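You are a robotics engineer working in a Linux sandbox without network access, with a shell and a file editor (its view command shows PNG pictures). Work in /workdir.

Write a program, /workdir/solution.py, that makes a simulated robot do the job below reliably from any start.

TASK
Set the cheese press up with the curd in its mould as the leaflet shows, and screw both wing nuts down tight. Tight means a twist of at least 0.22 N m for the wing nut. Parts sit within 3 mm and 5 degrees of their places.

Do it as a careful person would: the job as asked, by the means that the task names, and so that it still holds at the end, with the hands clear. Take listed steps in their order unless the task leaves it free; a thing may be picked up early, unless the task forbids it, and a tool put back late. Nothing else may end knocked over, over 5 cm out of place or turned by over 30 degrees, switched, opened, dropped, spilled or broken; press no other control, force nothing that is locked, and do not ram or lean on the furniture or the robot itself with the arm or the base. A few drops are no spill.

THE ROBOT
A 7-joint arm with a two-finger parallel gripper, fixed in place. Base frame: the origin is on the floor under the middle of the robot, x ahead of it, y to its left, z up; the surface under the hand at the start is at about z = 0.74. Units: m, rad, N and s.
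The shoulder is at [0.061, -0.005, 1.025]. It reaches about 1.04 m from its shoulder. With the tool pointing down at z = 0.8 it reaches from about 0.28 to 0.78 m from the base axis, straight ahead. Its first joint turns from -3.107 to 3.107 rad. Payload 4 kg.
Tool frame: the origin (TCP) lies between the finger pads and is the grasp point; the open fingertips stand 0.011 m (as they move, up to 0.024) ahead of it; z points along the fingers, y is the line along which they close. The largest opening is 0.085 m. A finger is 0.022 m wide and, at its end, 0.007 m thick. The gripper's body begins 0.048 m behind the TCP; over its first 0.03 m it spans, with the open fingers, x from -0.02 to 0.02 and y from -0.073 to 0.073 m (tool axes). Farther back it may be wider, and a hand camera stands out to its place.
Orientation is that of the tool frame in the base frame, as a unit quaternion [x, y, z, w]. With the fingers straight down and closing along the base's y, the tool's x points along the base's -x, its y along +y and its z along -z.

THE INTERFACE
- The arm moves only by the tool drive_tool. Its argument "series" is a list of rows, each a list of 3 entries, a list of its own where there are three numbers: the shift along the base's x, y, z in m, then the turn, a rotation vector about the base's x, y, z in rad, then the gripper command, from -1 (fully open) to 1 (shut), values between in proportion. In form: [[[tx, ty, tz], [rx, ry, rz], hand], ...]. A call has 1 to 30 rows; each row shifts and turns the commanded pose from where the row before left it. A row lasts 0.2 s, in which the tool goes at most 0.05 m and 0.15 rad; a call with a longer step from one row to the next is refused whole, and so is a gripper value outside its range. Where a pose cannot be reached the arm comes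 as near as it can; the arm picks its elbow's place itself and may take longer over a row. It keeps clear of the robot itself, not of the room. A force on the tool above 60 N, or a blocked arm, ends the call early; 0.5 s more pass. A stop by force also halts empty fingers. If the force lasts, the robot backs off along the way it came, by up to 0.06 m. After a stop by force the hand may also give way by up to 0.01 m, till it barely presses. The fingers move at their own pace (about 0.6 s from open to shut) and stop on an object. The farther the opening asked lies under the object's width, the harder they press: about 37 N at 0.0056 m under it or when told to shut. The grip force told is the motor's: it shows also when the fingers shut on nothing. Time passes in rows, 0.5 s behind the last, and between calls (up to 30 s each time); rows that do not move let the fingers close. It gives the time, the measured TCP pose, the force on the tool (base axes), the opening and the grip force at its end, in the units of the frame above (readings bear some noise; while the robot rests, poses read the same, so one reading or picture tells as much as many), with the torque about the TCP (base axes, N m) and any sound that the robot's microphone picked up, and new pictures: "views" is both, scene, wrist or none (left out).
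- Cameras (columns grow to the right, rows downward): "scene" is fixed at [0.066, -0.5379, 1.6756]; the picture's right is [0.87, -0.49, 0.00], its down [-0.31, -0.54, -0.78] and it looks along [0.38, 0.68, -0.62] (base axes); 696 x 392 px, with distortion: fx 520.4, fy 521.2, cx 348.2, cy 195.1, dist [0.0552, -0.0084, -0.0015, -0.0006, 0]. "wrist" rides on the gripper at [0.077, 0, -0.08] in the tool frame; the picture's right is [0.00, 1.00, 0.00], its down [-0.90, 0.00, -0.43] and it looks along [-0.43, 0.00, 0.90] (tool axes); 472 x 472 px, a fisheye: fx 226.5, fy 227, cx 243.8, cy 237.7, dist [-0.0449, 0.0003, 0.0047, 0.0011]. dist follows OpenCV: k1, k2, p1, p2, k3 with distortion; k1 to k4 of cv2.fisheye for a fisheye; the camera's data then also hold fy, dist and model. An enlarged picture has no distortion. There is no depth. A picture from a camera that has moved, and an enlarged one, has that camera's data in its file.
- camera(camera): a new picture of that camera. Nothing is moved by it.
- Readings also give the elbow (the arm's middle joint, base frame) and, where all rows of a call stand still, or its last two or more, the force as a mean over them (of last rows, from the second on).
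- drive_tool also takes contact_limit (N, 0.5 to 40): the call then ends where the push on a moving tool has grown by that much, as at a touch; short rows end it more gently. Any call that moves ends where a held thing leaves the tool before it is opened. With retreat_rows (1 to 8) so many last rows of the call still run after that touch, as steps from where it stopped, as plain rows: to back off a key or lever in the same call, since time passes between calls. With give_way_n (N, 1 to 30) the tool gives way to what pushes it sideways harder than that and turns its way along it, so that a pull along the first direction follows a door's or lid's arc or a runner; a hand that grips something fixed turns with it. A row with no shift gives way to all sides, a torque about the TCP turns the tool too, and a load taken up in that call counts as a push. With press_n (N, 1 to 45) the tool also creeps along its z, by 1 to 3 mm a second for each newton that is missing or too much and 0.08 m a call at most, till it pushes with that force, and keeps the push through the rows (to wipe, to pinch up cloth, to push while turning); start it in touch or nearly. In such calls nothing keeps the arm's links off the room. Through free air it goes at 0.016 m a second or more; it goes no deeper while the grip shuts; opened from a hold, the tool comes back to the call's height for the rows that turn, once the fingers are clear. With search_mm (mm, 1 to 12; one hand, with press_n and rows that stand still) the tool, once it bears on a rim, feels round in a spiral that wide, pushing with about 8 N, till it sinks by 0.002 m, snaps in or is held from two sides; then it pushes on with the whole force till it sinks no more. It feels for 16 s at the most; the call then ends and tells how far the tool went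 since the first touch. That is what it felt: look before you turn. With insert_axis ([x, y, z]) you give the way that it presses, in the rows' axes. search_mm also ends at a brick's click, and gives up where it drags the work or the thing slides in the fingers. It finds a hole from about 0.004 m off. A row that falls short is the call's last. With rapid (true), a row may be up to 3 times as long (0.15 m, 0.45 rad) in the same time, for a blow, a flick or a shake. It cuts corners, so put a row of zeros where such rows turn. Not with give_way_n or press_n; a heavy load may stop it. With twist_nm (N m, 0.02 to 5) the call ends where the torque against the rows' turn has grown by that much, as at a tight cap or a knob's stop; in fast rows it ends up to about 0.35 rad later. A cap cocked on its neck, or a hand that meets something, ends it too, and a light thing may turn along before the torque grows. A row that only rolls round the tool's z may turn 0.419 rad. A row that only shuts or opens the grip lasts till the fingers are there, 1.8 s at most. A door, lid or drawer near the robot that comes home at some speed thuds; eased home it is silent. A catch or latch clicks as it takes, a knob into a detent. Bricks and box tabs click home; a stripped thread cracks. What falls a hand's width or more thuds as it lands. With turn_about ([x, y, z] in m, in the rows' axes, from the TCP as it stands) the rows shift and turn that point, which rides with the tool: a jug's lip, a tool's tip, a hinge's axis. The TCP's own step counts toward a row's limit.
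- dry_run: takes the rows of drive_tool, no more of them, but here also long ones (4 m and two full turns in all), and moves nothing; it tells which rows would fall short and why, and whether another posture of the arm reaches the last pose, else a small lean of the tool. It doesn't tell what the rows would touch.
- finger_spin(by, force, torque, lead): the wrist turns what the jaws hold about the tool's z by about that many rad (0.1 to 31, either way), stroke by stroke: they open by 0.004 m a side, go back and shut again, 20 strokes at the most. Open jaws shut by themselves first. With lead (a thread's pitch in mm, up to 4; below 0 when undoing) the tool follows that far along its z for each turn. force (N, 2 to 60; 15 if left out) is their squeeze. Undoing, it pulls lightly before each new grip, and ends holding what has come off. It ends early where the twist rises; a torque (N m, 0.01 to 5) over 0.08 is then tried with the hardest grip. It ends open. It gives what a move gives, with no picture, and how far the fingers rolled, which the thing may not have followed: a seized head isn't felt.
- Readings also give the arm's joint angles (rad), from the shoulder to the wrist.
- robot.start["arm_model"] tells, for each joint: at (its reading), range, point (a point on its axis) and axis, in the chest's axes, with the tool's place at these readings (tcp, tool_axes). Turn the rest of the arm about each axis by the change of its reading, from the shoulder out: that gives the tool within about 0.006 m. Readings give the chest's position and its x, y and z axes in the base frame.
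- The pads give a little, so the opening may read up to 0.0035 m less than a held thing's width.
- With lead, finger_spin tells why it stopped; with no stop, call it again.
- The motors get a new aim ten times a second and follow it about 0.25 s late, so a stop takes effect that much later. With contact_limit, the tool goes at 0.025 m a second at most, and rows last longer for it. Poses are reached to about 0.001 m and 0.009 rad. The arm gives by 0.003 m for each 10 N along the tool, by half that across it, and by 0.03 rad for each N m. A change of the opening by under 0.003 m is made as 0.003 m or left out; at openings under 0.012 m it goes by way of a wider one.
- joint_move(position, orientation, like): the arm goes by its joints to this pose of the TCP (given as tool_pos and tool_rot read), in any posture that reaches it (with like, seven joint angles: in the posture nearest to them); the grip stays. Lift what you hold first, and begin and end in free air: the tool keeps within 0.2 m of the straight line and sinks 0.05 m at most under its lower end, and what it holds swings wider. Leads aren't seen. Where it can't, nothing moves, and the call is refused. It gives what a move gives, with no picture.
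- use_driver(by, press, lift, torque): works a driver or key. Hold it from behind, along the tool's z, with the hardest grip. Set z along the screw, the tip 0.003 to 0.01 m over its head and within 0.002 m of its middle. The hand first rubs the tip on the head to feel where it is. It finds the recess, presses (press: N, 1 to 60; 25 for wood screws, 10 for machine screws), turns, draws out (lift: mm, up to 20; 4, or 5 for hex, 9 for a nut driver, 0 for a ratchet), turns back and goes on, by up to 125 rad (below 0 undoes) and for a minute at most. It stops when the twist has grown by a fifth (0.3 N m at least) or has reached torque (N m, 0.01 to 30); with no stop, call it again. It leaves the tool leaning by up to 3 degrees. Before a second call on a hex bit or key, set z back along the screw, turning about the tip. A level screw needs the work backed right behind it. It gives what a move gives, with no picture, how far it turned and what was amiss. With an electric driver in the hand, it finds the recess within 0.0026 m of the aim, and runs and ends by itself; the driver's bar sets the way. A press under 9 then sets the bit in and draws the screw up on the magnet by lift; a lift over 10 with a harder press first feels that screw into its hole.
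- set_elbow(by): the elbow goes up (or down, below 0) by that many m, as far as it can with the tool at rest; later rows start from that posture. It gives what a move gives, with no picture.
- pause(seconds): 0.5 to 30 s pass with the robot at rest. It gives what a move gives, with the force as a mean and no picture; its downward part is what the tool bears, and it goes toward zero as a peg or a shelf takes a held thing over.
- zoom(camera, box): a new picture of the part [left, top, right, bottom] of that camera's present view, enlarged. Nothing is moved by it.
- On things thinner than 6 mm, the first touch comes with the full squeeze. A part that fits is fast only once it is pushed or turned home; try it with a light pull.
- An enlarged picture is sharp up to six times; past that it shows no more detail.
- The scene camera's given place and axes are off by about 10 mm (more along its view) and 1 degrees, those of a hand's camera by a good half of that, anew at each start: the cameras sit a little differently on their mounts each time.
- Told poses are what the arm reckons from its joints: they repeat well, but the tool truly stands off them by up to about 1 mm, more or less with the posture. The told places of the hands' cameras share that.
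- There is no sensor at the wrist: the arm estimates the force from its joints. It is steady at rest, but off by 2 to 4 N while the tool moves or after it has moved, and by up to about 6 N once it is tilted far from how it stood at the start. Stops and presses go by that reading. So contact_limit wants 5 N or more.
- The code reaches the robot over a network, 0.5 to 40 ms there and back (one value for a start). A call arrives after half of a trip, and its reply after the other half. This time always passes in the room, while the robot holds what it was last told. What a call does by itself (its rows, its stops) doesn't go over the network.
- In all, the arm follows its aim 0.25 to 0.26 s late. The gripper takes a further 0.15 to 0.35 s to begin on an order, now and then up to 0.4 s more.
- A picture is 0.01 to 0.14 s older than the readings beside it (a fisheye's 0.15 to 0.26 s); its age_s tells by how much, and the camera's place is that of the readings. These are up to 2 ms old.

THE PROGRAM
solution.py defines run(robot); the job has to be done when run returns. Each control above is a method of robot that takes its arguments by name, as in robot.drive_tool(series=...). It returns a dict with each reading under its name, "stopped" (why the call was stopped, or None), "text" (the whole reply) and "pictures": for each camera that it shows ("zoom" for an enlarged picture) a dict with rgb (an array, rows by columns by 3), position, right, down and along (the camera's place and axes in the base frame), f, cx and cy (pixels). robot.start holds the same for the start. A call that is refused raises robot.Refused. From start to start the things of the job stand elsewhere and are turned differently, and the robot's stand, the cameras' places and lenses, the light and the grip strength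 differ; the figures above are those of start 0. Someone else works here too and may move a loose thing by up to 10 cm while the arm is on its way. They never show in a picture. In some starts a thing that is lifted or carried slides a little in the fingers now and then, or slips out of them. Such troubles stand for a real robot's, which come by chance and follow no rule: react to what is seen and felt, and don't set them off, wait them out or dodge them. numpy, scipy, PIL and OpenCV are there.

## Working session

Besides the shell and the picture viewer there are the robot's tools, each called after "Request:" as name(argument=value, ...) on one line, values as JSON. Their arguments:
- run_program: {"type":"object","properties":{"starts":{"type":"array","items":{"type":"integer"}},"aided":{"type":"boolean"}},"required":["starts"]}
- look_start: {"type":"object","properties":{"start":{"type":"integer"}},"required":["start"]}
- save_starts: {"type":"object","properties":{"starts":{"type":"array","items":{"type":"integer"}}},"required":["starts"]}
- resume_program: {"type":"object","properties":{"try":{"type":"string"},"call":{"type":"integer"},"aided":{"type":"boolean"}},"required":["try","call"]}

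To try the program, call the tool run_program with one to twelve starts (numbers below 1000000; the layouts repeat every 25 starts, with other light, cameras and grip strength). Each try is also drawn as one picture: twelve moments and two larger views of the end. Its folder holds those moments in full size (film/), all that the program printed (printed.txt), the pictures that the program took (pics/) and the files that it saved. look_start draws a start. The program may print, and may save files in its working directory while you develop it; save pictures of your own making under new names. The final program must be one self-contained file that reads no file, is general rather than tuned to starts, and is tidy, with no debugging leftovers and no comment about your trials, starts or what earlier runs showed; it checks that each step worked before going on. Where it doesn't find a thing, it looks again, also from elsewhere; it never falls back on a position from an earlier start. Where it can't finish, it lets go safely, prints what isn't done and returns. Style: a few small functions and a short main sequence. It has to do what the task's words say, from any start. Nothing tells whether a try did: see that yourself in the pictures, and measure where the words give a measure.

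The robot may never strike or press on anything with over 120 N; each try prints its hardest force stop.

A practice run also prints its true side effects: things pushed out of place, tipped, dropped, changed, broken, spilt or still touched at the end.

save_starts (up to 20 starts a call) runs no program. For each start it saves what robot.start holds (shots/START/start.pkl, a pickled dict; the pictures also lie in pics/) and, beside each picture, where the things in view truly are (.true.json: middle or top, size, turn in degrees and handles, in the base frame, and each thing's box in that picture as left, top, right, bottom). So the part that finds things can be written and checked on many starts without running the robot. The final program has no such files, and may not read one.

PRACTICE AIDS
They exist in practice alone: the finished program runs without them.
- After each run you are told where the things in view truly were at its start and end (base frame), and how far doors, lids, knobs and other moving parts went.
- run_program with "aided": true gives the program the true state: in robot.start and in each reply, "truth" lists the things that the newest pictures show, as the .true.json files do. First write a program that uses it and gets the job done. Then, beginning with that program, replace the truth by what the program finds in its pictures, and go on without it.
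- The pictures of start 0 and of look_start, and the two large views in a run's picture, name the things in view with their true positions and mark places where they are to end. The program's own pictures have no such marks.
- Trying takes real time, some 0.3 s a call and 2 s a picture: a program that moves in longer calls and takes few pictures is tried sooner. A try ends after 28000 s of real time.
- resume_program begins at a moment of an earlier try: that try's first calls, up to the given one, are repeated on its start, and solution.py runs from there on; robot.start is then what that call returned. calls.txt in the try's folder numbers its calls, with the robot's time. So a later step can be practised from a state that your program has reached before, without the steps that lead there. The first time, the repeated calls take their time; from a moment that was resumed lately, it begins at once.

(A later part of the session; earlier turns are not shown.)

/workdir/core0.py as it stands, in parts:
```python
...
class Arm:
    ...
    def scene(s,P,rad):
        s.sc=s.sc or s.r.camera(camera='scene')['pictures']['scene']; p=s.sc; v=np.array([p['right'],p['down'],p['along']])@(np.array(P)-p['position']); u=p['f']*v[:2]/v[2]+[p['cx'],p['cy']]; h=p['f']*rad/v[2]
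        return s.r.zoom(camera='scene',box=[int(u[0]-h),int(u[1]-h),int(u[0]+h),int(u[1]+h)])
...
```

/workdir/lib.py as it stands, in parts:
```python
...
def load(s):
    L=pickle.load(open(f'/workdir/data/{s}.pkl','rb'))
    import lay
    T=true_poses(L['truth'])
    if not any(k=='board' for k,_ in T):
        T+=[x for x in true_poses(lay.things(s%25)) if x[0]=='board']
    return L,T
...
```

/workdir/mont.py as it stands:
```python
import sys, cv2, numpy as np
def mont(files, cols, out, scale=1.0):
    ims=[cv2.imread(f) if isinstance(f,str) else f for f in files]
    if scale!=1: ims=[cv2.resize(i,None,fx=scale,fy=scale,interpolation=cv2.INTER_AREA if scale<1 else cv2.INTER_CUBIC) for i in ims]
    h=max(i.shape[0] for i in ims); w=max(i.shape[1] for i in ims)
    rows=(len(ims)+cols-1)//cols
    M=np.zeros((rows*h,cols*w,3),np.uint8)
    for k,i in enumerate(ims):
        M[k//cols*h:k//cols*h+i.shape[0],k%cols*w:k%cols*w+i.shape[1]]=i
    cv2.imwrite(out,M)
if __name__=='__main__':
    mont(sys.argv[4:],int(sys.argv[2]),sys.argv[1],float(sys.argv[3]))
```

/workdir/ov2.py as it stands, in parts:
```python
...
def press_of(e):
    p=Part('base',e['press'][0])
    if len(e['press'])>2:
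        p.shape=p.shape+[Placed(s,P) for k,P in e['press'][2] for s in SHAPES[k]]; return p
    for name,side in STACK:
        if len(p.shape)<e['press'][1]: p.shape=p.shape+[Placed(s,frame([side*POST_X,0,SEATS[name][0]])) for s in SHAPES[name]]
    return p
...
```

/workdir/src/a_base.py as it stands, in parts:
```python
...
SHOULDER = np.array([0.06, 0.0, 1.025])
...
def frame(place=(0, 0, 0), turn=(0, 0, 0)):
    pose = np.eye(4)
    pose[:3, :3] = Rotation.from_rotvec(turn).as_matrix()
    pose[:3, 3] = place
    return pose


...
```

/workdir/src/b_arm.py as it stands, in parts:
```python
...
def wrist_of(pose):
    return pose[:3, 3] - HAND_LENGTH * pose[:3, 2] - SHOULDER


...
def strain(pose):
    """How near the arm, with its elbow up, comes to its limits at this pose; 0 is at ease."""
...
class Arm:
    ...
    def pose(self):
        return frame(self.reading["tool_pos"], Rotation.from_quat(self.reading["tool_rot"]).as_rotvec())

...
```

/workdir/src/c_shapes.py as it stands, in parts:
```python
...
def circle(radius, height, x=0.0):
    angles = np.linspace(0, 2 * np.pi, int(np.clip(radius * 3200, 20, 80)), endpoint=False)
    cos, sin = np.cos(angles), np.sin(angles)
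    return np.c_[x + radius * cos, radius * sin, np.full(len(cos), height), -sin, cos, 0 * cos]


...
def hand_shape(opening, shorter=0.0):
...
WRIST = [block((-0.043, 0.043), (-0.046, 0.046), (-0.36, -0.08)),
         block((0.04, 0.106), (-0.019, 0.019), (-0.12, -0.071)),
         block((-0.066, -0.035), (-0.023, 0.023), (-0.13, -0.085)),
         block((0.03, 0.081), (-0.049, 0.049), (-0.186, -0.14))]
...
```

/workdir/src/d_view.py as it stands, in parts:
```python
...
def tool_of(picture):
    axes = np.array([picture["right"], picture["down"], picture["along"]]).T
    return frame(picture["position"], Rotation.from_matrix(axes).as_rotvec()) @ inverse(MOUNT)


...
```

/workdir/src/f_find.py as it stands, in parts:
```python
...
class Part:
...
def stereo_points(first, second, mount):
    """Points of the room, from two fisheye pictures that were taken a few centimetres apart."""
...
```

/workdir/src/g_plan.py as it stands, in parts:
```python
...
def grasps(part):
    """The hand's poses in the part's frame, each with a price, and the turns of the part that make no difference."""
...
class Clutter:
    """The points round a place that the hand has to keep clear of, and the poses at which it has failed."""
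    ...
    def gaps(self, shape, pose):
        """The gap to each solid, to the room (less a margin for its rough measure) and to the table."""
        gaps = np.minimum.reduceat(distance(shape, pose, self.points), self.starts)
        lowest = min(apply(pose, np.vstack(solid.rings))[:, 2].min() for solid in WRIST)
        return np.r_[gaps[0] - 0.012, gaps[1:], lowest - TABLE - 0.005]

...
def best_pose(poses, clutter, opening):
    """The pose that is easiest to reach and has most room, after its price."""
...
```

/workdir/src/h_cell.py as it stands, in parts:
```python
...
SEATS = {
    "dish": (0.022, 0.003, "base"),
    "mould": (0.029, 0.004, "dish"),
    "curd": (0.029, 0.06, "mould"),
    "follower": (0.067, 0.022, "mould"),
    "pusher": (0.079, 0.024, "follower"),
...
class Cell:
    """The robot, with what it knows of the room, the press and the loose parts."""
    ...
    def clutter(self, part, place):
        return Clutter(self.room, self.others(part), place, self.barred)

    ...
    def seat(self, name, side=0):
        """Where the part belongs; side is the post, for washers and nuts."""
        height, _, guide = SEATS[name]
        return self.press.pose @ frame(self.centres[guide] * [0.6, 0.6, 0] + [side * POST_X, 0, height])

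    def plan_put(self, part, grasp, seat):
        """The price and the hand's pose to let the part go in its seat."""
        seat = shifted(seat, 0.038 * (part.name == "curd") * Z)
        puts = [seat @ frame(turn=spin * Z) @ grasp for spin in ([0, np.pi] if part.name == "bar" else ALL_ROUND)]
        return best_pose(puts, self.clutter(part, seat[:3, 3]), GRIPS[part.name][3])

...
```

```bash
cd /workdir && cat src/f_find.py; cat lib.py ov2.py state.py ed.py; ls runs | tail -12
```

```text
# ---------------------------------------------------------------- finding things

# For each part: points on a face that shows from above, that face's tone (red less green, blue less
# green, green; as logarithms) and how much this tone may differ.
WING_FACES = np.array([(x * side, y, z) for x, z in ((0.013, 0.011), (0.016, 0.017)) for y in (-0.002, 0.002) for side in (-1, 1)])
FACES = {
    "base": (circle(0.07, 0.022)[:, :3] * [1.25, 0.84, 1], (0.04, -0.05, 4.55), (0.08, 0.1, 0.5)),
    "dish": (circle(0.02, 0.005), (0.09, -0.13, 5.15), (0.08, 0.1, 0.4)),
    "mould": (circle(0.02, 0.06), (0.26, -0.26, 4.05), (0.2, 0.2, 0.5)),
    "curd": (circle(0.012, 0.038), (0.11, -0.23, 5.2), (0.08, 0.1, 0.4)),
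    "follower": (circle(0.019, 0.012), (0.26, -0.35, 4.9), (0.09, 0.14, 0.45)),
    "pusher": (circle(0.012, 0.036), (0.28, -0.21, 4.45), (0.13, 0.15, 0.55)),
    "bar": (circle(0.01, 0.018), (0.26, -0.35, 4.95), (0.09, 0.15, 0.45)),
    "washer": (circle(0.009, 0.008), (0.8, -0.11, 4.35), (0.3, 0.14, 0.6)),
    "nut": (WING_FACES, (0.2, -0.65, 5.0), (0.25, 0.45, 0.9)),
    "board": (circle(0.02, 0.008), (0.3, -0.42, 4.75), (0.09, 0.12, 0.4)),
}
OUTLINE_HEIGHT = {"base": 0.023, "dish": 0.022, "mould": 0.06, "curd": 0.043, "follower": 0.012, "pusher": 0.036,
                  "bar": 0.018, "washer": 0.008, "nut": 0.01, "board": 0.008}
TURNS = {"base": np.arange(0, np.pi, 0.06), "bar": np.arange(0, np.pi, 0.05), "nut": np.arange(0, 2 * np.pi, 0.17)}
ON_ITS_SIDE = frame(0.00875 * Z, np.pi / 2 * X)
ON_A_TOP = np.array([0.005, 0.005, 0.0004, 0.003, 0.003, 0.1])
IN_THE_HAND = np.array([0.002, 0.0005, 0.002, 0.015, 0.03, 0.015])
CELL = 0.0015


class Part:
    def __init__(self, name, pose):
        self.name, self.shape, self.pose = name, SHAPES[name], pose
        self.size = np.linalg.norm(np.vstack(self.clouds()) - self.place, axis=1).max()

    @property
    def place(self):
        return self.pose[:3, 3]

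    def clouds(self):
        """Points on each of its solids."""
        return [apply(self.pose, np.vstack([solid.edges(eye)[:, :3] for eye in (X, Y)])[::2]) for solid in self.shape]


def line_chart(views, middle, reach):
    """The edges seen on the level through middle, from above; a complex number holds each one's doubled angle."""
    steps = np.arange(-reach, reach, CELL)
    grid = middle + np.stack(np.broadcast_arrays(steps, steps[:, None], 0.0), axis=-1)
    lines, count = 0, 0
    for view in views:
        tone = sample(view.tone, view.pixels(grid))
        slope = (cv2.Sobel(tone, -1, 1, 0) + 1j * cv2.Sobel(tone, -1, 0, 1)) / 8
        seen = cv2.erode(view.shows(grid).astype(np.uint8), np.ones((3, 3)))
        lines += seen * (slope ** 2).sum(axis=2) / ((np.abs(slope) ** 2).sum(axis=2) + 0.03 ** 2)
        count += seen
    return ndimage.gaussian_filter(lines / np.maximum(count, 1), 0.8), grid


def likely_poses(name, views, middle, reach):
    """Poses on the table at which the part's outline shows best, each with its score."""
    rest, level = ON_ITS_SIDE if name == "nut" else np.eye(4), OUTLINE_HEIGHT[name]
    edges = own_edges(SHAPES[name], rest, 9 * Z)
    points, ways = apply(rest, edges[:, :3]), edges[:, 3:] @ rest[:3, :3].T
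    flat = (abs(points[:, 2] - level) < 0.0055) & (abs(ways[:, 2]) < 0.5)
    points, ways = points[flat, :2] @ [1, 1j] / CELL, ways[flat, :2] @ [1, 1j]
    size = int(abs(points).max()) + 2
    lines, grid = line_chart(views, np.r_[middle[:2], TABLE + level], reach + size * CELL)
    turns, scores = TURNS.get(name, [0.0]), []
    for turn in turns:
        kernel, spots = np.zeros((2 * size + 1,) * 2, complex), points * np.exp(1j * turn) + size * (1 + 1j)
        np.add.at(kernel, (np.rint(spots.imag).astype(int), np.rint(spots.real).astype(int)), -(ways * np.exp(1j * turn)) ** 2)
        scores.append(sum(cv2.filter2D(half(lines).astype(np.float32), -1, half(kernel) / len(points)) for half in (np.real, np.imag)))
    best, turned = np.max(scores, axis=0), np.argmax(scores, axis=0)
    peaks = (best == ndimage.maximum_filter(best, 11)) & (np.linalg.norm(grid[..., :2] - middle[:2], axis=2) < reach)
    found = sorted(zip(*np.nonzero(peaks)), key=lambda at: -best[at])[:40]
    return [(best[at], frame(grid[at] - level * Z, turns[turned[at]] * Z) @ rest) for at in found]


def off_colour(name, pose, views):
    """How far the part's face is from its usual colour: about 0 for a match, up to 1."""
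    face, usual, leeway = FACES[name]
    points = apply(pose, face[:, :3])
    tones = np.vstack([sample(view.tone, view.pixels(points))[view.shows(points)] for view in views])
    if not len(tones):
        return 0.3
    red, green, blue = np.median(tones, axis=0)
    return min(1.0, 0.15 * (((np.array([red - green, blue - green, green]) - usual) / leeway) ** 2).sum())


def settled(name, pose, views, others):
    """The part's exact pose, from a rough one; the curd may also stand or lean on its board."""
    if name != "curd":
        return best_fit(SHAPES[name], [(0, pose)], views, ON_A_TOP, 0.005, others)
    top = pose @ frame(0.043 * Z)
    guesses = [(0, top @ frame(-height * Z)) for height in (0.043, 0.035)]
    guesses += [(0.02, top @ frame(turn=0.25 * heading(way)) @ frame(-0.038 * Z)) for way in np.arange(8) * np.pi / 4]
    return best_fit(SHAPES[name], guesses, views, [0.003, 0.003, 0.0006, 0.02, 0.02, 0.1], 0.003, others)


def in_the_open(place, views, room):
    """Whether no wall or board hides this place from all of the pictures."""
    lines = [np.linspace(view.camera[:3, 3], place + 0.02 * Z, 60) for view in views]
    return not len(room) or any(cdist(line, room).min() > 0.011 for line in lines)


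def find(name, views, middle, reach, others=(), room=()):
    """The best match for the part near middle, away from the other parts, with its score."""
    guesses = [(score - off_colour(name, pose, views), pose) for score, pose in likely_poses(name, views, middle, reach)
               if all(distance(other.shape, other.pose, pose[:3, 3] + 0.005 * Z) > 0.006 for other in others if other.name != "board")]
    matches = [(0.0, None)]
    for _, pose in sorted(guesses, key=lambda guess: -guess[0]):
        near = [view for view in views if view.shows(np.vstack(Part(name, pose).clouds())).mean() > 0.2]
        if near and in_the_open(pose[:3, 3], near, room):
            pose = settled(name, pose, near, others)
            matches.append((agreement(SHAPES[name], pose, near, others) - off_colour(name, pose, near), pose))
        if len(matches) > 3 or matches[-1][0] > 0.7:
            break
    return max(matches, key=lambda match: match[0])


def stereo_points(first, second, mount):
    """Points of the room, from two fisheye pictures that were taken a few centimetres apart."""
    greys = [cv2.cvtColor(shot["rgb"], cv2.COLOR_RGB2GRAY) for shot in (first, second)]
    here = cv2.goodFeaturesToTrack(greys[0], 4000, 0.001, 3)
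    there = cv2.calcOpticalFlowPyrLK(*greys, here, None, winSize=(13, 13))[0]
    back = cv2.calcOpticalFlowPyrLK(*greys[::-1], there, None, winSize=(13, 13))[0]
    cameras, rays = [tool_of(shot) @ mount for shot in (first, second)], []
    for shot, camera, pixels in zip((first, second), cameras, (here, there)):
        slopes = cv2.fisheye.undistortPoints(pixels, *lens_of(shot))[:, 0]
        rays.append(np.c_[slopes, np.ones(len(slopes))] @ camera[:3, :3].T)
    normal, step = np.cross(*rays), (cameras[1] - cameras[0])[:3, 3]
    size = np.linalg.norm(normal, axis=1) + 1e-9
    depth = (np.cross(step, rays[1]) * normal).sum(axis=1) / size ** 2
    good = (np.linalg.norm(back - here, axis=2)[:, 0] < 0.3) & (abs(normal @ step) / size < 0.002) & (depth > 0.1)
    return (cameras[0][:3, 3] + rays[0] * depth[:, None])[good]


def steep_faces(cloud):
    """Evenly spread points on the walls and boards that the cloud shows, down to the table."""
    chance, faces = np.random.default_rng(0), [np.zeros((0, 3))]
    while len(cloud) > 60 and len(faces) < 5:
        a, b, c = cloud[chance.integers(len(cloud), size=(3, 1500))]
        normals = np.cross(b - a, c - a)
        normals /= np.linalg.norm(normals, axis=1, keepdims=True) + 1e-12
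        gaps = abs(normals @ cloud.T - (normals * a).sum(axis=1, keepdims=True))
        steep = np.linalg.norm(normals[:, :2], axis=1) > 0.6
        gap = gaps[((gaps < 0.007).sum(axis=1) * steep).argmax()]
        on, cloud = cloud[gap < 0.01], cloud[gap > 0.025]
        if len(on) < 60:
            break
        middle = on.mean(axis=0)
        normal = np.linalg.svd(on - middle, full_matrices=False)[2][2]
        along = np.cross(normal, Z) / np.linalg.norm(normal[:2])
        up = np.cross(along, normal)
        margin, top = (0.25, 1.4) if abs(normal[2]) < 0.25 else (0.025, np.percentile(on[:, 2], 99) + 0.02)
        ends = np.percentile((on - middle) @ along, [1, 99]) + [-margin, margin]
        rises = (np.arange(TABLE, top, 0.015) - middle[2]) / up[2]
        faces.append(np.array([middle + far * along + rise * up for far in np.arange(*ends, 0.015) for rise in rises]))
    return np.vstack(faces)


def in_fingers(name, pose, views, others, slides):
    """The pose of a held part, which may have slid down or turned between the pads, and how well it shows.

    A small part's distance from the camera is poorly told by its size, so that is taken from where it sat.
    """
    shape, tool, eye = SHAPES[name], views[0].tool, views[0].camera[:3, 3]
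    if name == "curd":
        across = (inverse(pose) @ tool)[:, 1]
        shape = [Placed(solid, np.eye(4) - 0.088 * np.outer(across, across)) for solid in shape]
    pads = apply(tool, 0.012 * Z)
    guesses = [(0.02 * bool(slide) + 0.12 * bool(pitch), frame(pads - slide * Z, pitch * tool[:3, 1]) @ shifted(pose, -pads))
               for slide in slides for pitch in (0, -0.2, 0.2)]
    seen = best_fit(shape, guesses, views, IN_THE_HAND, 0.0018, others, tool[:3, :3])
    score = agreement(shape, seen, views, others)
    if name in ("dish", "bar"):
        return seen, score
    middle = apply(seen, own_edges(shape, seen, eye)[:, :3]).mean(axis=0)
    ray, moved = (middle - eye) / np.linalg.norm(middle - eye), middle - apply(pose @ inverse(seen), middle)
    too_far, sunk = np.linalg.lstsq(np.vstack([np.c_[ray, -Z], [0.15, 0]]), np.r_[moved, 0], rcond=None)[0]
    return shifted(seen, -ray * (too_far if 0.002 < sunk < 2 * max(slides) else moved @ ray)), score
import glob,pickle,time,sys,os
for _f in sorted(glob.glob('/workdir/src/[a-y]_*.py')): exec(compile(open(_f).read(),_f,'exec'))
from mont import mont
np.set_printoptions(precision=2,suppress=True,linewidth=170)
NAMES={'press base':'base','whey dish':'dish','cheese mould':'mould','curd':'curd','follower disc':'follower','pusher block':'pusher','press bar':'bar','thick washer':'washer','wing nut':'nut','curd board':'board'}
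HEIGHT={'base':.152,'dish':.022,'mould':.06,'curd':.038,'follower':.036,'pusher':.036,'bar':.018,'washer':.008,'board':.008}
def true_poses(truth):
    out=[]
    for t in truth:
        k=NAMES.get(t['name'])
        if not k: continue
        c=np.array(t['centre']); yaw=np.radians(t['yaw'])
        if k=='nut': P=frame(c,yaw*Z)@frame(turn=np.pi/2*X)@frame(-.0115*Z)
        else: P=frame(c-HEIGHT[k]/2*Z,yaw*Z)
        out.append((k,P))
    return out
def load(s):
    L=pickle.load(open(f'/workdir/data/{s}.pkl','rb'))
    import lay
    T=true_poses(L['truth'])
    if not any(k=='board' for k,_ in T):
        T+=[x for x in true_poses(lay.things(s%25)) if x[0]=='board']
    return L,T
def overlay(view,items,others=(),scale=1,crop=None):
    im=view.raw['rgb'][...,::-1].copy()
    if scale!=1: im=cv2.resize(im,None,fx=scale,fy=scale,interpolation=cv2.INTER_CUBIC)
    for shape,pose in items:
        e=visible_edges(shape,pose,view,others)
        for u in view.pixels(apply(pose,e[:,:3])): cv2.circle(im,tuple(int(round(((a+.5)*scale-.5)*16)) for a in u),12,(0,255,0),-1,cv2.LINE_AA,4)
    return im
def getlog(run):
    L=pickle.load(open(glob.glob(f'/workdir/runs/{run}*/log.pkl')[0],'rb'))['log']
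    return L
def view_of(e,mount=None): return View(e['pic'],e['mount'] if mount is None else mount,e['width'])
def after(L,e):
    return L[min(len(L)-1,[x['n'] for x in L].index(e['n'])+1)]
"""ov2.py cols run:call ... : overlay of held part, press and loose parts"""
from lib import *
ims=[]; sc=float(os.environ.get('S',0.9)); cache={}
STACK=(('dish',0),('mould',0),('curd',0),('follower',0),('pusher',0),('bar',0),('washer',-1),('washer',1),('nut',-1),('nut',1))
def press_of(e):
    p=Part('base',e['press'][0])
    if len(e['press'])>2:
        p.shape=p.shape+[Placed(s,P) for k,P in e['press'][2] for s in SHAPES[k]]; return p
    for name,side in STACK:
        if len(p.shape)<e['press'][1]: p.shape=p.shape+[Placed(s,frame([side*POST_X,0,SEATS[name][0]])) for s in SHAPES[name]]
    return p
if __name__=='__main__':
  for a in sys.argv[2:]:
    r,n=a.split(':'); n=int(n)
    L=cache.setdefault(r,None) or getlog(r); cache[r]=L
    e=[x for x in L if x['n']<=n][-1]; nx=after(L,e); v=view_of(e); items=[]
    if e['held']:
        h=(nx['held'] or e['held'])[1]; items=[(SHAPES[e['held'][0]],v.tool@h)]
    else: items=[(SHAPES[k],P) for k,P in nx['loose']]
    if os.environ.get('PRESS'): p=press_of(nx); items.append((p.shape,p.pose))
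    im=overlay(v,items if not os.environ.get('RAW') else [],scale=sc)
    cv2.putText(im,a[-9:],(5,20),0,.6,(255,255,255),2); ims.append(im)
  mont(ims,int(sys.argv[1]),'pics/m.png')
"""python3 state.py run call > file : constants that restore a Cell at that moment"""
from lib import *
import base64,zlib
D=pickle.load(open(glob.glob(f'/workdir/runs/{sys.argv[1]}*/log.pkl')[0],'rb')); L=D['log']; n=int(sys.argv[2])
e=[x for x in L if x['n']>=n][0]
S=dict(room=D['room'].astype(np.float32).tolist(),mount=e['mount'].tolist(),press=e['press'][0].tolist(),count=e['press'][1],loose=[(k,P.tolist()) for k,P in e['loose']],held=e['held'] and (e['held'][0],e['held'][1].tolist()))
lens={k:(v if k!='rgb' else None) for k,v in [x for x in L if 'dist' in x['pic'] and x['pic'].get('model')][0]['pic'].items()} if 0 else None
print('import base64,zlib,json\nS=json.loads(zlib.decompress(base64.b64decode(%r)))'%base64.b64encode(zlib.compress(__import__('json').dumps(S).encode())))
print('''
def restore(robot):
    robot.start['pictures']=dict(robot.start.get('pictures') or {}); robot.start['pictures']['wrist']=robot.r.camera(camera='wrist')['pictures']['wrist']
    c=Cell(robot); STATE['cell']=c; c.room=np.array(S['room']).reshape(-1,3); c.eye.mount=np.array(S['mount']); c.press=Part('base',np.array(S['press']))
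    for name,side in (('dish',0),('mould',0),('curd',0),('follower',0),('pusher',0),('bar',0),('washer',-1),('washer',1),('nut',-1)):
        if len(c.press.shape)<S['count']:
            c.centres[name]=np.zeros(3); c.press.shape=c.press.shape+[Placed(s,frame([side*POST_X,0,SEATS[name][0]])) for s in SHAPES[name]]
    c.loose=[Part(k,np.array(P)) for k,P in S['loose']]; c.arm.opening=robot.start['width']
    return c
''')
def sub(f,*pairs):
    s=open('/workdir/'+f).read()
    for a,b in zip(pairs[::2],pairs[1::2]):
        assert a in s,(f,a)
        s=s.replace(a,b)
    open('/workdir/'+f,'w').write(s)
def between(f,a,b,new):
    s=open('/workdir/'+f).read(); i=s.index(a); j=s.index(b,i) if b else len(s)
    open('/workdir/'+f,'w').write(s[:i]+new+s[j:])
031_start78
032_start78
033_start78
034_start78
035_start78
036_start78
037_start50
037_start51
037_start52
037_start54
037_start55
037_start78
```

```bash
cd /workdir && for r in 037_start54 037_start55; do echo == $r; awk '$1>=470 && $1<=500' runs/$r/log.txt | cut -c1-330; sed -n '470,490p' runs/$r/calls.txt | cut -c1-200; ls runs/$r runs/$r/film; done
```

```text
== 037_start54
472   hold 0.76 slid [-0.  0. -0.] [ 0. -0. -0.] err [ 0.5 -0.1  0.4] tilt 0/0
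472   line 0.76 [ -0.8  -0.6 -12.2] [ 0.  -0.1 -0.1]
478   hold 0.74 slid [-0.1 -0.  -0.1] [-0.1 -0.4 -0. ] err [ 0.2 -0.3  0.7] tilt 0/1
478   line 0.74 [ -0.3  -0.4 -10.9] [-0.1 -0.5 -0.1]
480    STOP drive_tool stopped in row 4: the force on the tool changed by as much as was asked; the commanded pose now lies on the row's line, as far along as the tool got [1.4, -0.3, 2.8] [0.51, 0.27, 0.11]
482   put 79/-68 [ 1.3  1.1  0.1  1.4  1.3  1.4 -2.5]
485    STOP drive_tool stopped in row 3: the arm was blocked; the commanded pose is now the measured one [1.1, -0.1, 1.8] [0.35, 0.14, 0.0]
485 !! inspect the arm stopped: stopped in row 3: the arm was blocked; the commanded pose is now the measured one 0.74  []
485 choose nut  err [ 0.2 -0.7 -0.5] tilt 0/0
486   plan nut price 0.00 take 0/116
491   sight  moved 1.2 err [-0.1 -0.3  0.5] tilt 0/0
491   plan nut price 0.00 take 0/115
494   sight  moved 0.4 err [ 0.2 -0.3  0.6] tilt 1/0
499   hold 0.72 slid [ 0.3 -0.   0.3] [ 0.1 -0.7 -0.2] err [-0.7  0.1  1.5] tilt 1/0
499   took w 42.0 g 19.0 [ 0.4  1.  -0.8  0.9  0.7  1.4  1.7]
470 926.8 s pause
471 927.8 s pause
472 927.8 s zoom
473 931.0 s drive_tool
474 932.3 s drive_tool
475 933.2 s drive_tool
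476 934.2 s pause
477 935.2 s pause
478 935.2 s zoom
479 938.5 s drive_tool
480 940.2 s drive_tool
481 941.3 s drive_tool
482 942.6 s drive_tool
483 943.6 s pause
484 943.6 s zoom
485 945.0 s drive_tool
486 946.1 s drive_tool
487 946.8 s drive_tool
488 953.5 s drive_tool
489 955.8 s drive_tool
490 956.8 s pause
runs/037_start54:
calls.txt
film
film.png
log.pkl
log.txt
pics
printed.txt
solution.py

runs/037_start54/film:
00_0s.png
01_41s.png
02_75s.png
03_123s.png
04_184s.png
05_232s.png
06_332s.png
07_421s.png
08_580s.png
09_797s.png
10_893s.png
11_997s.png
== 037_start55
470    STOP drive_tool stopped in row 4: the force on the tool changed by as much as was asked; the commanded pose now lies on the row's line, as far along as the tool got [0.8, 1.2, 2.1] [0.17, 0.01, -0.05]
474   hold 0.76 slid [-0.   0.1 -0. ] [-0.  -0.1 -0.1] err [ 0.2 -0.7  1.2] tilt 0/1
474   line 0.76 [  0.2   0.4 -11.4] [-0.1  0.1 -0.2]
476    STOP drive_tool stopped in row 4: the force on the tool changed by as much as was asked; the commanded pose now lies on the row's line, as far along as the tool got [-0.2, 2.8, 2.8] [0.33, 0.06, -0.15]
477    STOP drive_tool stopped in row 2: it sank and bears again, or is held from two sides; the commanded pose is now the measured one [0.9, 0.8, 2.7] [0.21, 0.06, -0.02]
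477    SEARCH time: 943.8 | tool_pos: [0.5331, 0.4956, 0.9062] | tool_rot: [0.748, -0.184, 0.619, 0.153] | wrist_force: [0.9, 0.8, 2.7] | mean force: [0.83, 1.51, 7.37] | wrist_torque: [0.21, 0.06, -0.02] | width: 0.0421 | gripper_force: 19.3 | joint angles: [1.316, 1.304, 0.159, 0.85, 1.187, 1.543, -2.147] | elbow: [0.168, 0.39
479   put 79/-77 [ 1.4  1.3  0.2  0.8  1.2  1.6 -2.1]
482    STOP drive_tool stopped in row 2: the arm was blocked; the commanded pose is now the measured one [2.0, 1.6, 0.9] [0.12, 0.0, -0.19]
482 !! inspect the arm stopped: stopped in row 2: the arm was blocked; the commanded pose is now the measured one 0.76  []
482 choose nut  err [ 1.2 -0.5 -0.5] tilt 0/0
483   plan nut price 0.49 take 16/-73
487   sight  moved 1.7 err [ 0.6 -0.9  1.1] tilt 0/0
487   plan nut price 0.50 take 16/-74
490   sight  moved 0.4 err [ 0.7 -0.9  1.4] tilt 1/0
495   hold 0.71 slid [-0.5  1.  -0.3] [0.4 0.  0.4] err [ 0.6 -1.2  1.4] tilt 1/0
495   took w 42.1 g 15.8 [ 0.8  1.  -0.3  0.6  0.5  1.5 -1.5]
500   hold 0.71 slid [-0.2 -0.2  0. ] [ 0.8 -2.  -0.5] err [ 1.8 -0.4  2.4] tilt 2/4
500   line 0.82 [ -2.6   0.9 -68.3] [-0.6 -2.1 -0.2]
470 927.8 s drive_tool
471 928.7 s drive_tool
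472 929.7 s pause
473 930.7 s pause
474 930.7 s zoom
475 934.0 s drive_tool
476 935.7 s drive_tool
477 943.8 s drive_tool
478 944.9 s drive_tool
479 946.2 s drive_tool
480 947.2 s pause
481 947.2 s zoom
482 948.2 s drive_tool
483 949.1 s drive_tool
484 950.5 s drive_tool
485 953.5 s drive_tool
486 954.5 s pause
487 954.5 s zoom
488 956.0 s drive_tool
489 957.0 s pause
490 957.0 s zoom
runs/037_start55:
calls.txt
film
film.png
log.pkl
log.txt
pics
printed.txt
solution.py

runs/037_start55/film:
00_0s.png
01_39s.png
02_86s.png
03_149s.png
04_211s.png
05_298s.png
06_417s.png
07_579s.png
08_765s.png
09_944s.png
10_1108s.png
11_1244s.png
```

View /workdir/runs/037_start55/film/09_944s.png

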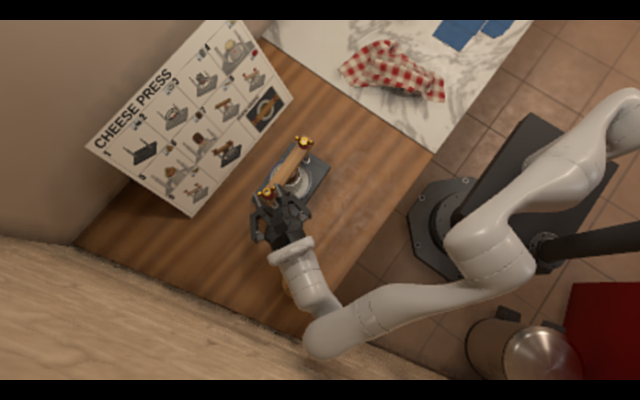

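```bash
cd /workdir && python3 - <<'E'
from lib import *
S=pickle.load(open(glob.glob('shots/*/start.pkl')[0],'rb'))
for j in S['arm_model']['joints'] if 'joints' in S['arm_model'] else S['arm_model']: print(j)
print(S['arm_model'] if 'joints' not in S['arm_model'] else {k:v for k,v in S['arm_model'].items() if k!='joints'})
for r,n in (('037_start54',484),('037_start55',481)):
    D=pickle.load(open(f'runs/{r}/log.pkl','rb')); e=[x for x in D['log'] if x['n']==n][0]
    T=tool_of(e['pic']); print(r,T[:3,3],T[:3,2],e['q'],'wrist',wrist_of(T),np.linalg.norm(wrist_of(T)), 'strain',strain(T))
    c=Clutter(D['room'],[],T[:3,3]); print(c.gaps(hand_shape(.054)+WRIST,T), len(D['room']))
    w=wrist_of(T)+SHOULDER
    d=np.linalg.norm(D['room']-w,axis=1); print('room near wrist',d.min(),D['room'][d.argmin()])
E
```

```text
at
range
point
axis
slides
tcp
tool_axes
{'at': [1.2521, 0.24836, -0.00593, 1.4954, 0.00087, 1.39731, 1.88216], 'range': [[-3.05433, 3.05433], [-2.19911, 2.19911], [-3.05433, 3.05433], [0.03491, 2.53073], [-3.05433, 3.05433], [-2.04204, 2.04204], [-3.05433, 3.05433]], 'point': [[0.06, 0.0, -0.1284], [0.0651, -0.0017, 0.0], [0.0874, 0.0454, 0.2039], [0.0975, 0.0965, 0.4079], [0.1546, 0.2938, 0.372], [0.1865, 0.3931, 0.3538], [0.1863, 0.3933, 0.1864]], 'axis': [[0.0, 0.0, 1.0], [-0.9496, 0.3134, 0.0], [-0.077, -0.2334, -0.9693], [-0.9514, 0.3079, 0.0015], [-0.3031, -0.9373, 0.172], [-0.9515, 0.3077, 0.0006], [0.0004, -0.0008, 1.0]], 'slides': [False, False, False, False, False, False, False], 'tcp': [0.1863, 0.3935, 0.0443], 'tool_axes': [[-1.0, 0.0015, 0.0004], [0.0015, 1.0, 0.0008], [-0.0004, 0.0008, -1.0]]}
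037_start54 [0.51 0.4  0.92] [ 0.88 -0.43 -0.2 ] [1.311, 1.079, 0.12, 1.403, 1.271, 1.419, -2.463] wrist [ 0.18  0.53 -0.05] 0.5664343214700065 strain 1.2825433768704841
[0.01 0.12] 1232
room near wrist 0.07661566265961013 [0.24 0.56 0.91]
037_start55 [0.51 0.51 0.91] [ 0.87 -0.46 -0.18] [1.358, 1.312, 0.154, 0.806, 1.164, 1.599, -2.122] wrist [ 0.18  0.65 -0.06] 0.677641195626923 strain 0.0
[0.13 0.12] 589
room near wrist 0.518482226823529 [0.7  0.64 0.74]
```

```bash
cd /workdir && ls data shots; cat lay.py | head -30; ls runs | wc -l; for r in runs/037*; do echo $r; grep 'plan nut\|put [0-9]\{2\}/\|strokes\|survey' $r/log.txt | cut -c1-170; done; python3 -c "
import pickle;L=pickle.load(open('data/25.pkl','rb'));print({k:type(v) for k,v in L.items()})"
```

```text
data:
25.pkl
26.pkl
27.pkl
28.pkl
29.pkl
30.pkl
31.pkl
32.pkl
33.pkl
34.pkl
35.pkl
36.pkl
37.pkl
cal.pkl
mounts.pkl

shots:
0
1
10
11
12
2
3
4
5
6
7
8
9
import json,pickle,os,numpy as np
def things(s):
    seen={}
    for c in ('scene','wrist'):
        for t in json.load(open(f'shots/{s}/pics/000_{c}.true.json'))['things']: seen[(t['name'],tuple(t['centre']))]=t
    return list(seen.values())
if __name__=='__main__':
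  for s in range(13):
    st=pickle.load(open(f'shots/{s}/start.pkl','rb')); T=things(s)
    pol=lambda p:'%.2f/%.0f'%(np.hypot(p[0]-.06,p[1]),np.degrees(np.arctan2(p[1],p[0]-.06)))
    sc=st['pictures']['scene']; c=sc['position']+sc['along']*(.74-sc['position'][2])/sc['along'][2]
    ab={'press base':'B','whey dish':'D','cheese mould':'M','curd':'C','follower disc':'F','pusher block':'P','press bar':'R','thick washer':'W','wing nut':'N'}
    print(s,'tool',pol(st['tool_pos']),'z%.2f'%st['tool_pos'][2],'j7 %.1f'%st['joint angles'][6],'look',pol(c),' '.join(ab[t['name']]+pol(t['centre']) for t in sorted(T,key=lambda t:t['name']) if t['name'] in ab))
56
runs/037_start50
 38 survey base 0.74 dish 0.78 mould 0.83 curd 0.85 bar 0.87 follower 0.84 washer 0.86 washer 0.85 nut 0.58 nut 0.50 pusher 0.75 board 0.90 room 4128 mount [-1.2  0.1  4.
 83   put 26/3 [ 1.   1.1  0.3  0.9  0.2  1.2 -0.2]
159   put 13/-125 [ 0.6  0.9  0.4  1.1 -0.5  1.2 -1.8]
222   put 12/-125 [ 0.5  0.9  0.3  1.  -0.4  1.2 -1.9]
329   plan nut price 123.31 take 0/71
332   plan nut price 122.33 take 0/71
333   plan nut price 122.33 take 0/71
336   plan nut price 122.87 take 0/71
337   plan nut price 122.87 take 0/71
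340   plan nut price 123.36 take 0/71
341   plan nut price 123.36 take 0/71
344   plan nut price 122.89 take 0/71
345   plan nut price 122.89 take 0/71
348   plan nut price 122.51 take 0/71
349   plan nut price 122.51 take 0/71
352   plan nut price 122.76 take 0/71
353   plan nut price 122.76 take 0/71
356   plan nut price 122.75 take 0/71
357   plan nut price 122.75 take 0/71
360   plan nut price 122.23 take 0/71
runs/037_start51
 38 survey base 0.78 dish 0.80 mould 0.79 curd 0.88 bar 0.90 follower 0.87 washer 0.89 washer 0.83 nut 0.64 nut 0.62 pusher 0.75 board 0.92 room 608 mount [ 4.5  4.2 -3. 
 64   put 26/-5 [ 0.9  1.2  0.3  0.5  0.2  1.5 -0.3]
140   put 40/-56 [ 1.3  1.   0.8  1.3 -0.   0.7 -1.2]
270   put 18/35 [ 0.4  0.6  0.   1.4 -0.3  0.9  0.9]
303   put 17/-1 [ 0.7  0.9  0.2  0.8 -0.2  1.1  0.1]
309   plan nut price 0.35 take 12/46
312   plan nut price 0.35 take 12/46
336   put 77/84 [-0.2  1.3 -0.4  0.9 -0.8  1.6  2.1]
341 strokes [0. 0. 5.] r 0.674
411   plan nut price 0.36 take 0/107
414   plan nut price 0.36 take 0/107
439   put 90/-65 [ 1.5  1.6  1.3  0.9  0.3  1.1 -1.9]
444 strokes [4.4 0.2 5. ] r 0.794
runs/037_start52
 38 survey base 0.83 dish 0.76 mould 0.77 curd 0.86 bar 0.91 follower 0.83 washer 0.88 washer 0.89 nut 0.66 nut 0.64 pusher 0.80 board 0.90 room 558 mount [-5.5  0.4  1.4
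 65   put 26/-51 [ 0.3  0.7  0.   1.8 -0.8  0.5 -0. ]
103   put 39/67 [-0.1  1.  -0.6  1.4 -0.2  0.8  1.6]
323   plan nut price 8.36 take 24/-174
326   plan nut price 7.74 take 24/-174
356   put 66/-93 [ 1.5  1.2  0.8  1.1  0.4  1.5 -2. ]
361 strokes [0. 0. 5.] r 0.603
425   plan nut price 3.56 take 24/133
429   plan nut price 3.60 take 24/133
453   put 66/71 [-0.3  1.2 -0.7  1.1 -0.5  1.1  1.9]
458 strokes [0.3 0.1 5. ] r 0.737
runs/037_start54
 39 survey base 0.75 dish 0.82 mould 0.81 curd 0.93 bar 0.91 follower 0.84 washer 0.87 washer 0.86 nut 0.70 nut 0.63 pusher 0.74 board 0.93 room 1232 mount [ 3.3 -1.9 -8.
 83   put 26/-51 [-0.1  0.7 -0.5  1.8  0.   0.3 -0.7]
161   put 23/125 [ 0.4  0.8 -0.8  1.4  1.   1.2  1.4]
240   put 17/35 [ 0.1  0.8 -0.7  1.5  0.4  0.8  0.4]
347   plan nut price 1.03 take 12/-130
350   plan nut price 1.03 take 12/-130
375   put 78/91 [-0.4  1.5 -1.2  0.8 -0.1  1.6  1.8]
380 strokes [0. 0. 5.] r 0.653
447   plan nut price 10.68 take 12/153
451   plan nut price 10.88 take 12/153
482   put 79/-68 [ 1.3  1.1  0.1  1.4  1.3  1.4 -2.5]
486   plan nut price 0.00 take 0/116
491   plan nut price 0.00 take 0/115
runs/037_start55
 38 survey base 0.73 dish 0.74 mould 0.68 curd 0.86 bar 0.79 follower 0.82 washer 0.88 washer 0.87 nut 0.58 nut 0.37 pusher 0.80 board 0.79 room 589 mount [-2.6  9.3  1.2
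 64   put 26/17 [ 0.9  0.9 -0.3  1.2  0.8  1.1 -0.3]
308   put 24/-108 [ 0.8  1.   0.1  0.7  0.3  1.6 -2. ]
347   plan nut price 1.90 take 24/-32
350   plan nut price 1.81 take 24/-32
375   put 66/94 [-0.2  1.4 -1.2  0.7  0.   1.6  1.8]
380 strokes [0. 0. 5.] r 0.656
444   plan nut price 0.24 take 12/57
447   plan nut price 0.24 take 12/57
479   put 79/-77 [ 1.4  1.3  0.2  0.8  1.2  1.6 -2.1]
483   plan nut price 0.49 take 16/-73
487   plan nut price 0.50 take 16/-74
522   put 19/-43 [ 0.8  0.8 -0.4  1.   0.6  1.2 -1.1]
527 strokes [0.3 0.1 5.2] r 0.732
runs/037_start78
 38 survey base 0.72 dish 0.78 mould 0.81 curd 0.91 bar 0.82 follower 0.84 washer 0.88 washer 0.89 nut 0.64 nut 0.43 pusher 0.77 board 0.90 room 3864 mount [-2.1 -3.4 -4.
 86   put 26/18 [ 0.9  0.7  0.   1.7  0.6  0.8 -0.4]
293   put 17/79 [-0.1  0.6 -0.4  1.5 -0.   1.   1.5]
332   plan nut price 4.93 take 12/146
335   plan nut price 4.94 take 12/146
359   put 78/97 [-0.5  1.3 -0.8  1.1 -0.4  1.6  2.1]
364 strokes [0. 0. 5.] r 0.567
431   plan nut price 1.83 take 36/132
435   plan nut price 1.83 take 36/133
459   put 54/99 [-0.   1.2 -0.8  0.7 -0.1  1.7  1.9]
464 strokes [0. 0. 5.] r 0.642
{'first': <class 'list'>, 'survey': <class 'list'>, 'fish': <class 'list'>, 'wide': <class 'list'>, 'base': <class 'list'>, 'truth': <class 'list'>}
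```

```bash
cd /workdir && python3 - <<'E'
import cv2,glob,numpy as np
from mont import mont
ims=[]
for s in range(13):
    f=glob.glob(f'shots/{s}/pics/*scene.png') or glob.glob(f'shots/{s+25}/pics/*scene.png')
    im=cv2.imread(f[0]); im=cv2.resize(im,None,fx=.6,fy=.6,interpolation=cv2.INTER_AREA); cv2.putText(im,str(s),(5,20),0,.7,(0,255,0),2); ims.append(im)
mont(ims,4,'pics/m.png')
E
```

```text
(no output)
```

View /workdir/pics/m.png

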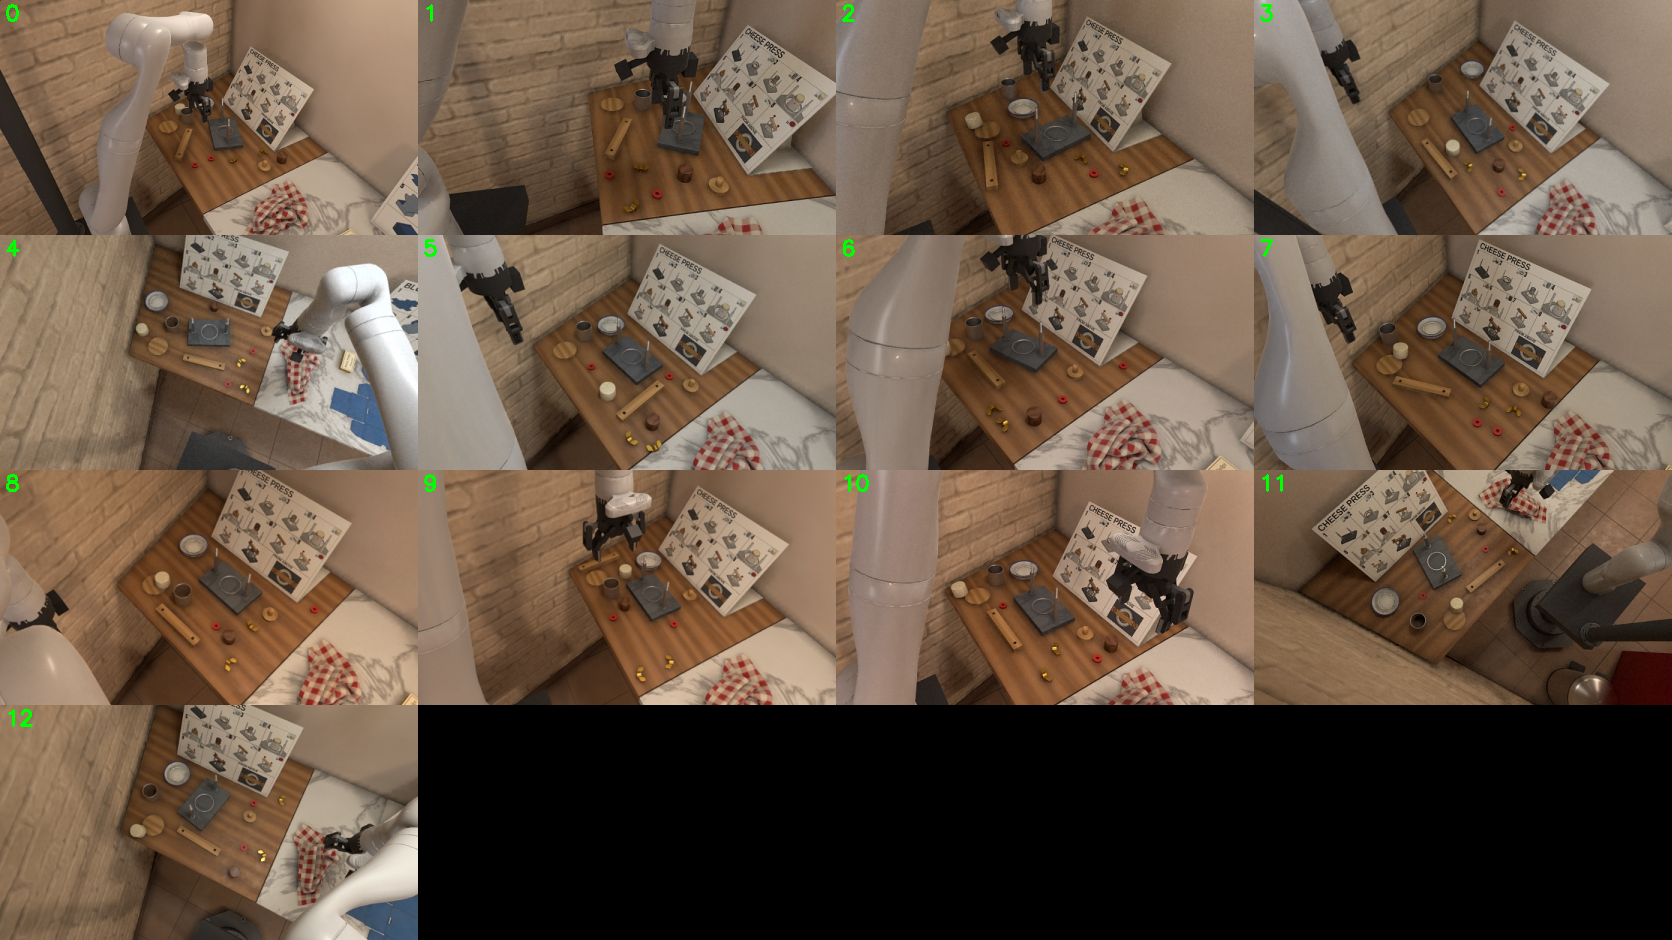

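```bash
cd /workdir && cat > t1.py <<'E'
from lib import *
from ov2 import press_of
D=pickle.load(open('runs/037_start50/log.pkl','rb')); L=D['log']; e=L[-1]
class R: start=dict(tool_pos=[.4,0,1],tool_rot=[0,1,0,0],pictures=dict(wrist=None))
c=Cell(R); c.room=D['room']; c.press=press_of(e); c.loose=[Part(k,P) for k,P in e['loose']]
for k in SEATS: c.centres[k]=np.zeros(3)
print([(p.name,p.place) for p in c.loose])
for p in c.loose:
  if p.name=='nut':
    ch,spins=grasps(p); cl=c.clutter(p,p.place)
    for price,g in ch:
        tp,take=best_pose([p.pose@frame(turn=s*Z)@g for s in spins],cl,.06)
        print(p.place,'%.1f take %.1f strain %.1f'%(price,tp,strain(take)),'gaps',np.sort(cl.gaps(hand_shape(.06)+WRIST,take))[:5]*1e3,cl.gaps(hand_shape(.06)+WRIST,take).argmin(),[ '%.1f'%c.plan_put(p,g,c.seat('nut',s))[0] for s in (-1,1)])
E
python3 t1.py
cat > t2.py <<'E'
from lib import *
import matplotlib; matplotlib.use('Agg'); import matplotlib.pyplot as plt
runs=sorted(glob.glob('runs/037*/log.pkl'))
fig,ax=plt.subplots(2,3,figsize=(15,10))
for f,a in zip(runs,ax.flat):
    D=pickle.load(open(f,'rb')); L=D['log']; W=[e for e in L if 'dist' in e['pic'] and e['pic']['rgb'].shape[:2]==(472,472) and e['pic'].get('model')]
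    mount=[e for e in L if e['n']>39][0]['mount']
    cloud=np.vstack([stereo_points(W[i]['pic'],W[i+1]['pic'],mount) for i in (0,2)]); cloud=cloud[cloud[:,2]>.77]
    a.scatter(cloud[:,0],cloud[:,1],c=cloud[:,2],s=3,vmin=.74,vmax=1.2); a.plot(*D['room'][:,:2].T,'r.',ms=1,alpha=.2)
    e=[e for e in L if e['n']>39][0]; a.plot(*e['press'][0][:2,3],'ks'); [a.plot(*P[:2,3],'g^') for k,P in e['loose']]
    a.set_xlim(-.2,1.3); a.set_ylim(-.4,1.1); a.set_title(f); a.plot(0,0,'ko')
plt.tight_layout(); plt.savefig('pics/m.png',dpi=80)
E
python3 t2.py
```

```text
[('nut', array([0.58, 0.16, 0.75])), ('nut', array([0.71, 0.16, 0.75])), ('board', array([0.43, 0.5 , 0.74]))]
[0.58 0.16 0.75] 0.0 take 120.5 strain 0.0 gaps [-14.07  -5.65   0.46   2.49   3.59] 20 ['1.6', '5.2']
[0.58 0.16 0.75] 0.2 take 149.7 strain 0.0 gaps [-11.53  -2.45  -0.78   0.46   2.49] 20 ['0.7', '1.6']
[0.58 0.16 0.75] 0.7 take 284.6 strain 0.0 gaps [-31.23 -27.13 -23.41 -20.21 -15.17] 20 ['0.2', '0.2']
[0.58 0.16 0.75] 1.6 take 631.9 strain 0.0 gaps [-37.01 -32.7  -26.54 -24.51 -23.41] 20 ['0.2', '0.2']
[0.58 0.16 0.75] 0.1 take 120.4 strain 0.0 gaps [-14.07  -5.46   0.46   2.49   3.59] 20 ['3.4', '5.5']
[0.58 0.16 0.75] 0.5 take 44.2 strain 0.0 gaps [-5.43  1.2   5.14  5.62 14.14] 20 ['57.7', '55.4']
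[0.71 0.16 0.75] 0.0 take 37.2 strain 0.0 gaps [-5.42 48.24 54.24 54.81 59.28] 0 ['1.6', '5.2']
[0.71 0.16 0.75] 0.2 take 36.0 strain 0.0 gaps [-3.65 46.21 56.61 62.63 66.03] 0 ['0.7', '1.6']
[0.71 0.16 0.75] 0.7 take 36.0 strain 0.0 gaps [-3.65 43.03 43.41 62.63 70.15] 0 ['0.2', '0.2']
[0.71 0.16 0.75] 1.6 take 36.0 strain 0.0 gaps [-3.65 16.07 37.22 62.63 69.61] 0 ['0.2', '0.2']
[0.71 0.16 0.75] 0.1 take 36.3 strain 0.0 gaps [-4.05 46.04 46.24 51.   51.32] 0 ['3.4', '5.5']
[0.71 0.16 0.75] 0.5 take 36.2 strain 0.1 gaps [-3.65 37.61 43.58 43.91 44.76] 0 ['57.7', '55.4']Traceback (most recent call last):
  File "/workdir/t2.py", line 2, in <module>
    import matplotlib; matplotlib.use('Agg'); import matplotlib.pyplot as plt
    ^^^^^^^^^^^^^^^^^
ModuleNotFoundError: No module named 'matplotlib'
```

```bash
cd /workdir && cat > t2.py <<'E'
from lib import *
def wholes(L): return [e for e in L if e['pic']['rgb'].shape[:2]==(472,472) and e['pic'].get('dist') is not None and len(e['pic'].get('dist'))==4 and np.any(e['pic']['dist'])]
def plot(cloud,room,e,title):
    im=np.full((450,450,3),255,np.uint8); px=lambda p:(int(330-p[1]*300),int(400-p[0]*300))
    for p in room: cv2.circle(im,px(p),1,(200,200,255),-1)
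    for p in cloud: v=np.clip((p[2]-.74)/.4,0,1); cv2.circle(im,px(p),1,(int(255*(1-v)),int(200*v),0),-1)
    cv2.circle(im,px((0,0)),8,(0,0,0),2); cv2.circle(im,px(e['press'][0][:2,3]),8,(0,0,0),-1)
    for k,P in e['loose']: cv2.circle(im,px(P[:2,3]),4,(0,0,255),-1)
    cv2.putText(im,title,(5,20),0,.6,(0,0,0),1); return im
if __name__=='__main__':
  ims=[]
  for f in sorted(glob.glob('runs/037*/log.pkl')):
    D=pickle.load(open(f,'rb')); L=D['log']; W=wholes(L); e=[e for e in L if e['n']>39][0]
    cloud=np.vstack([stereo_points(W[i]['pic'],W[i+1]['pic'],e['mount']) for i in (0,2)]); cloud=cloud[cloud[:,2]>.77]
    ims.append(plot(cloud,D['room'],e,f[5:16]))
    if f[14:16] in('50','55','52'): ims.append(cv2.resize(W[0]['pic']['rgb'][...,::-1],(450,450)))
  mont(ims,3,'pics/m.png')
E
python3 t2.py
```

```text
(no output)
```

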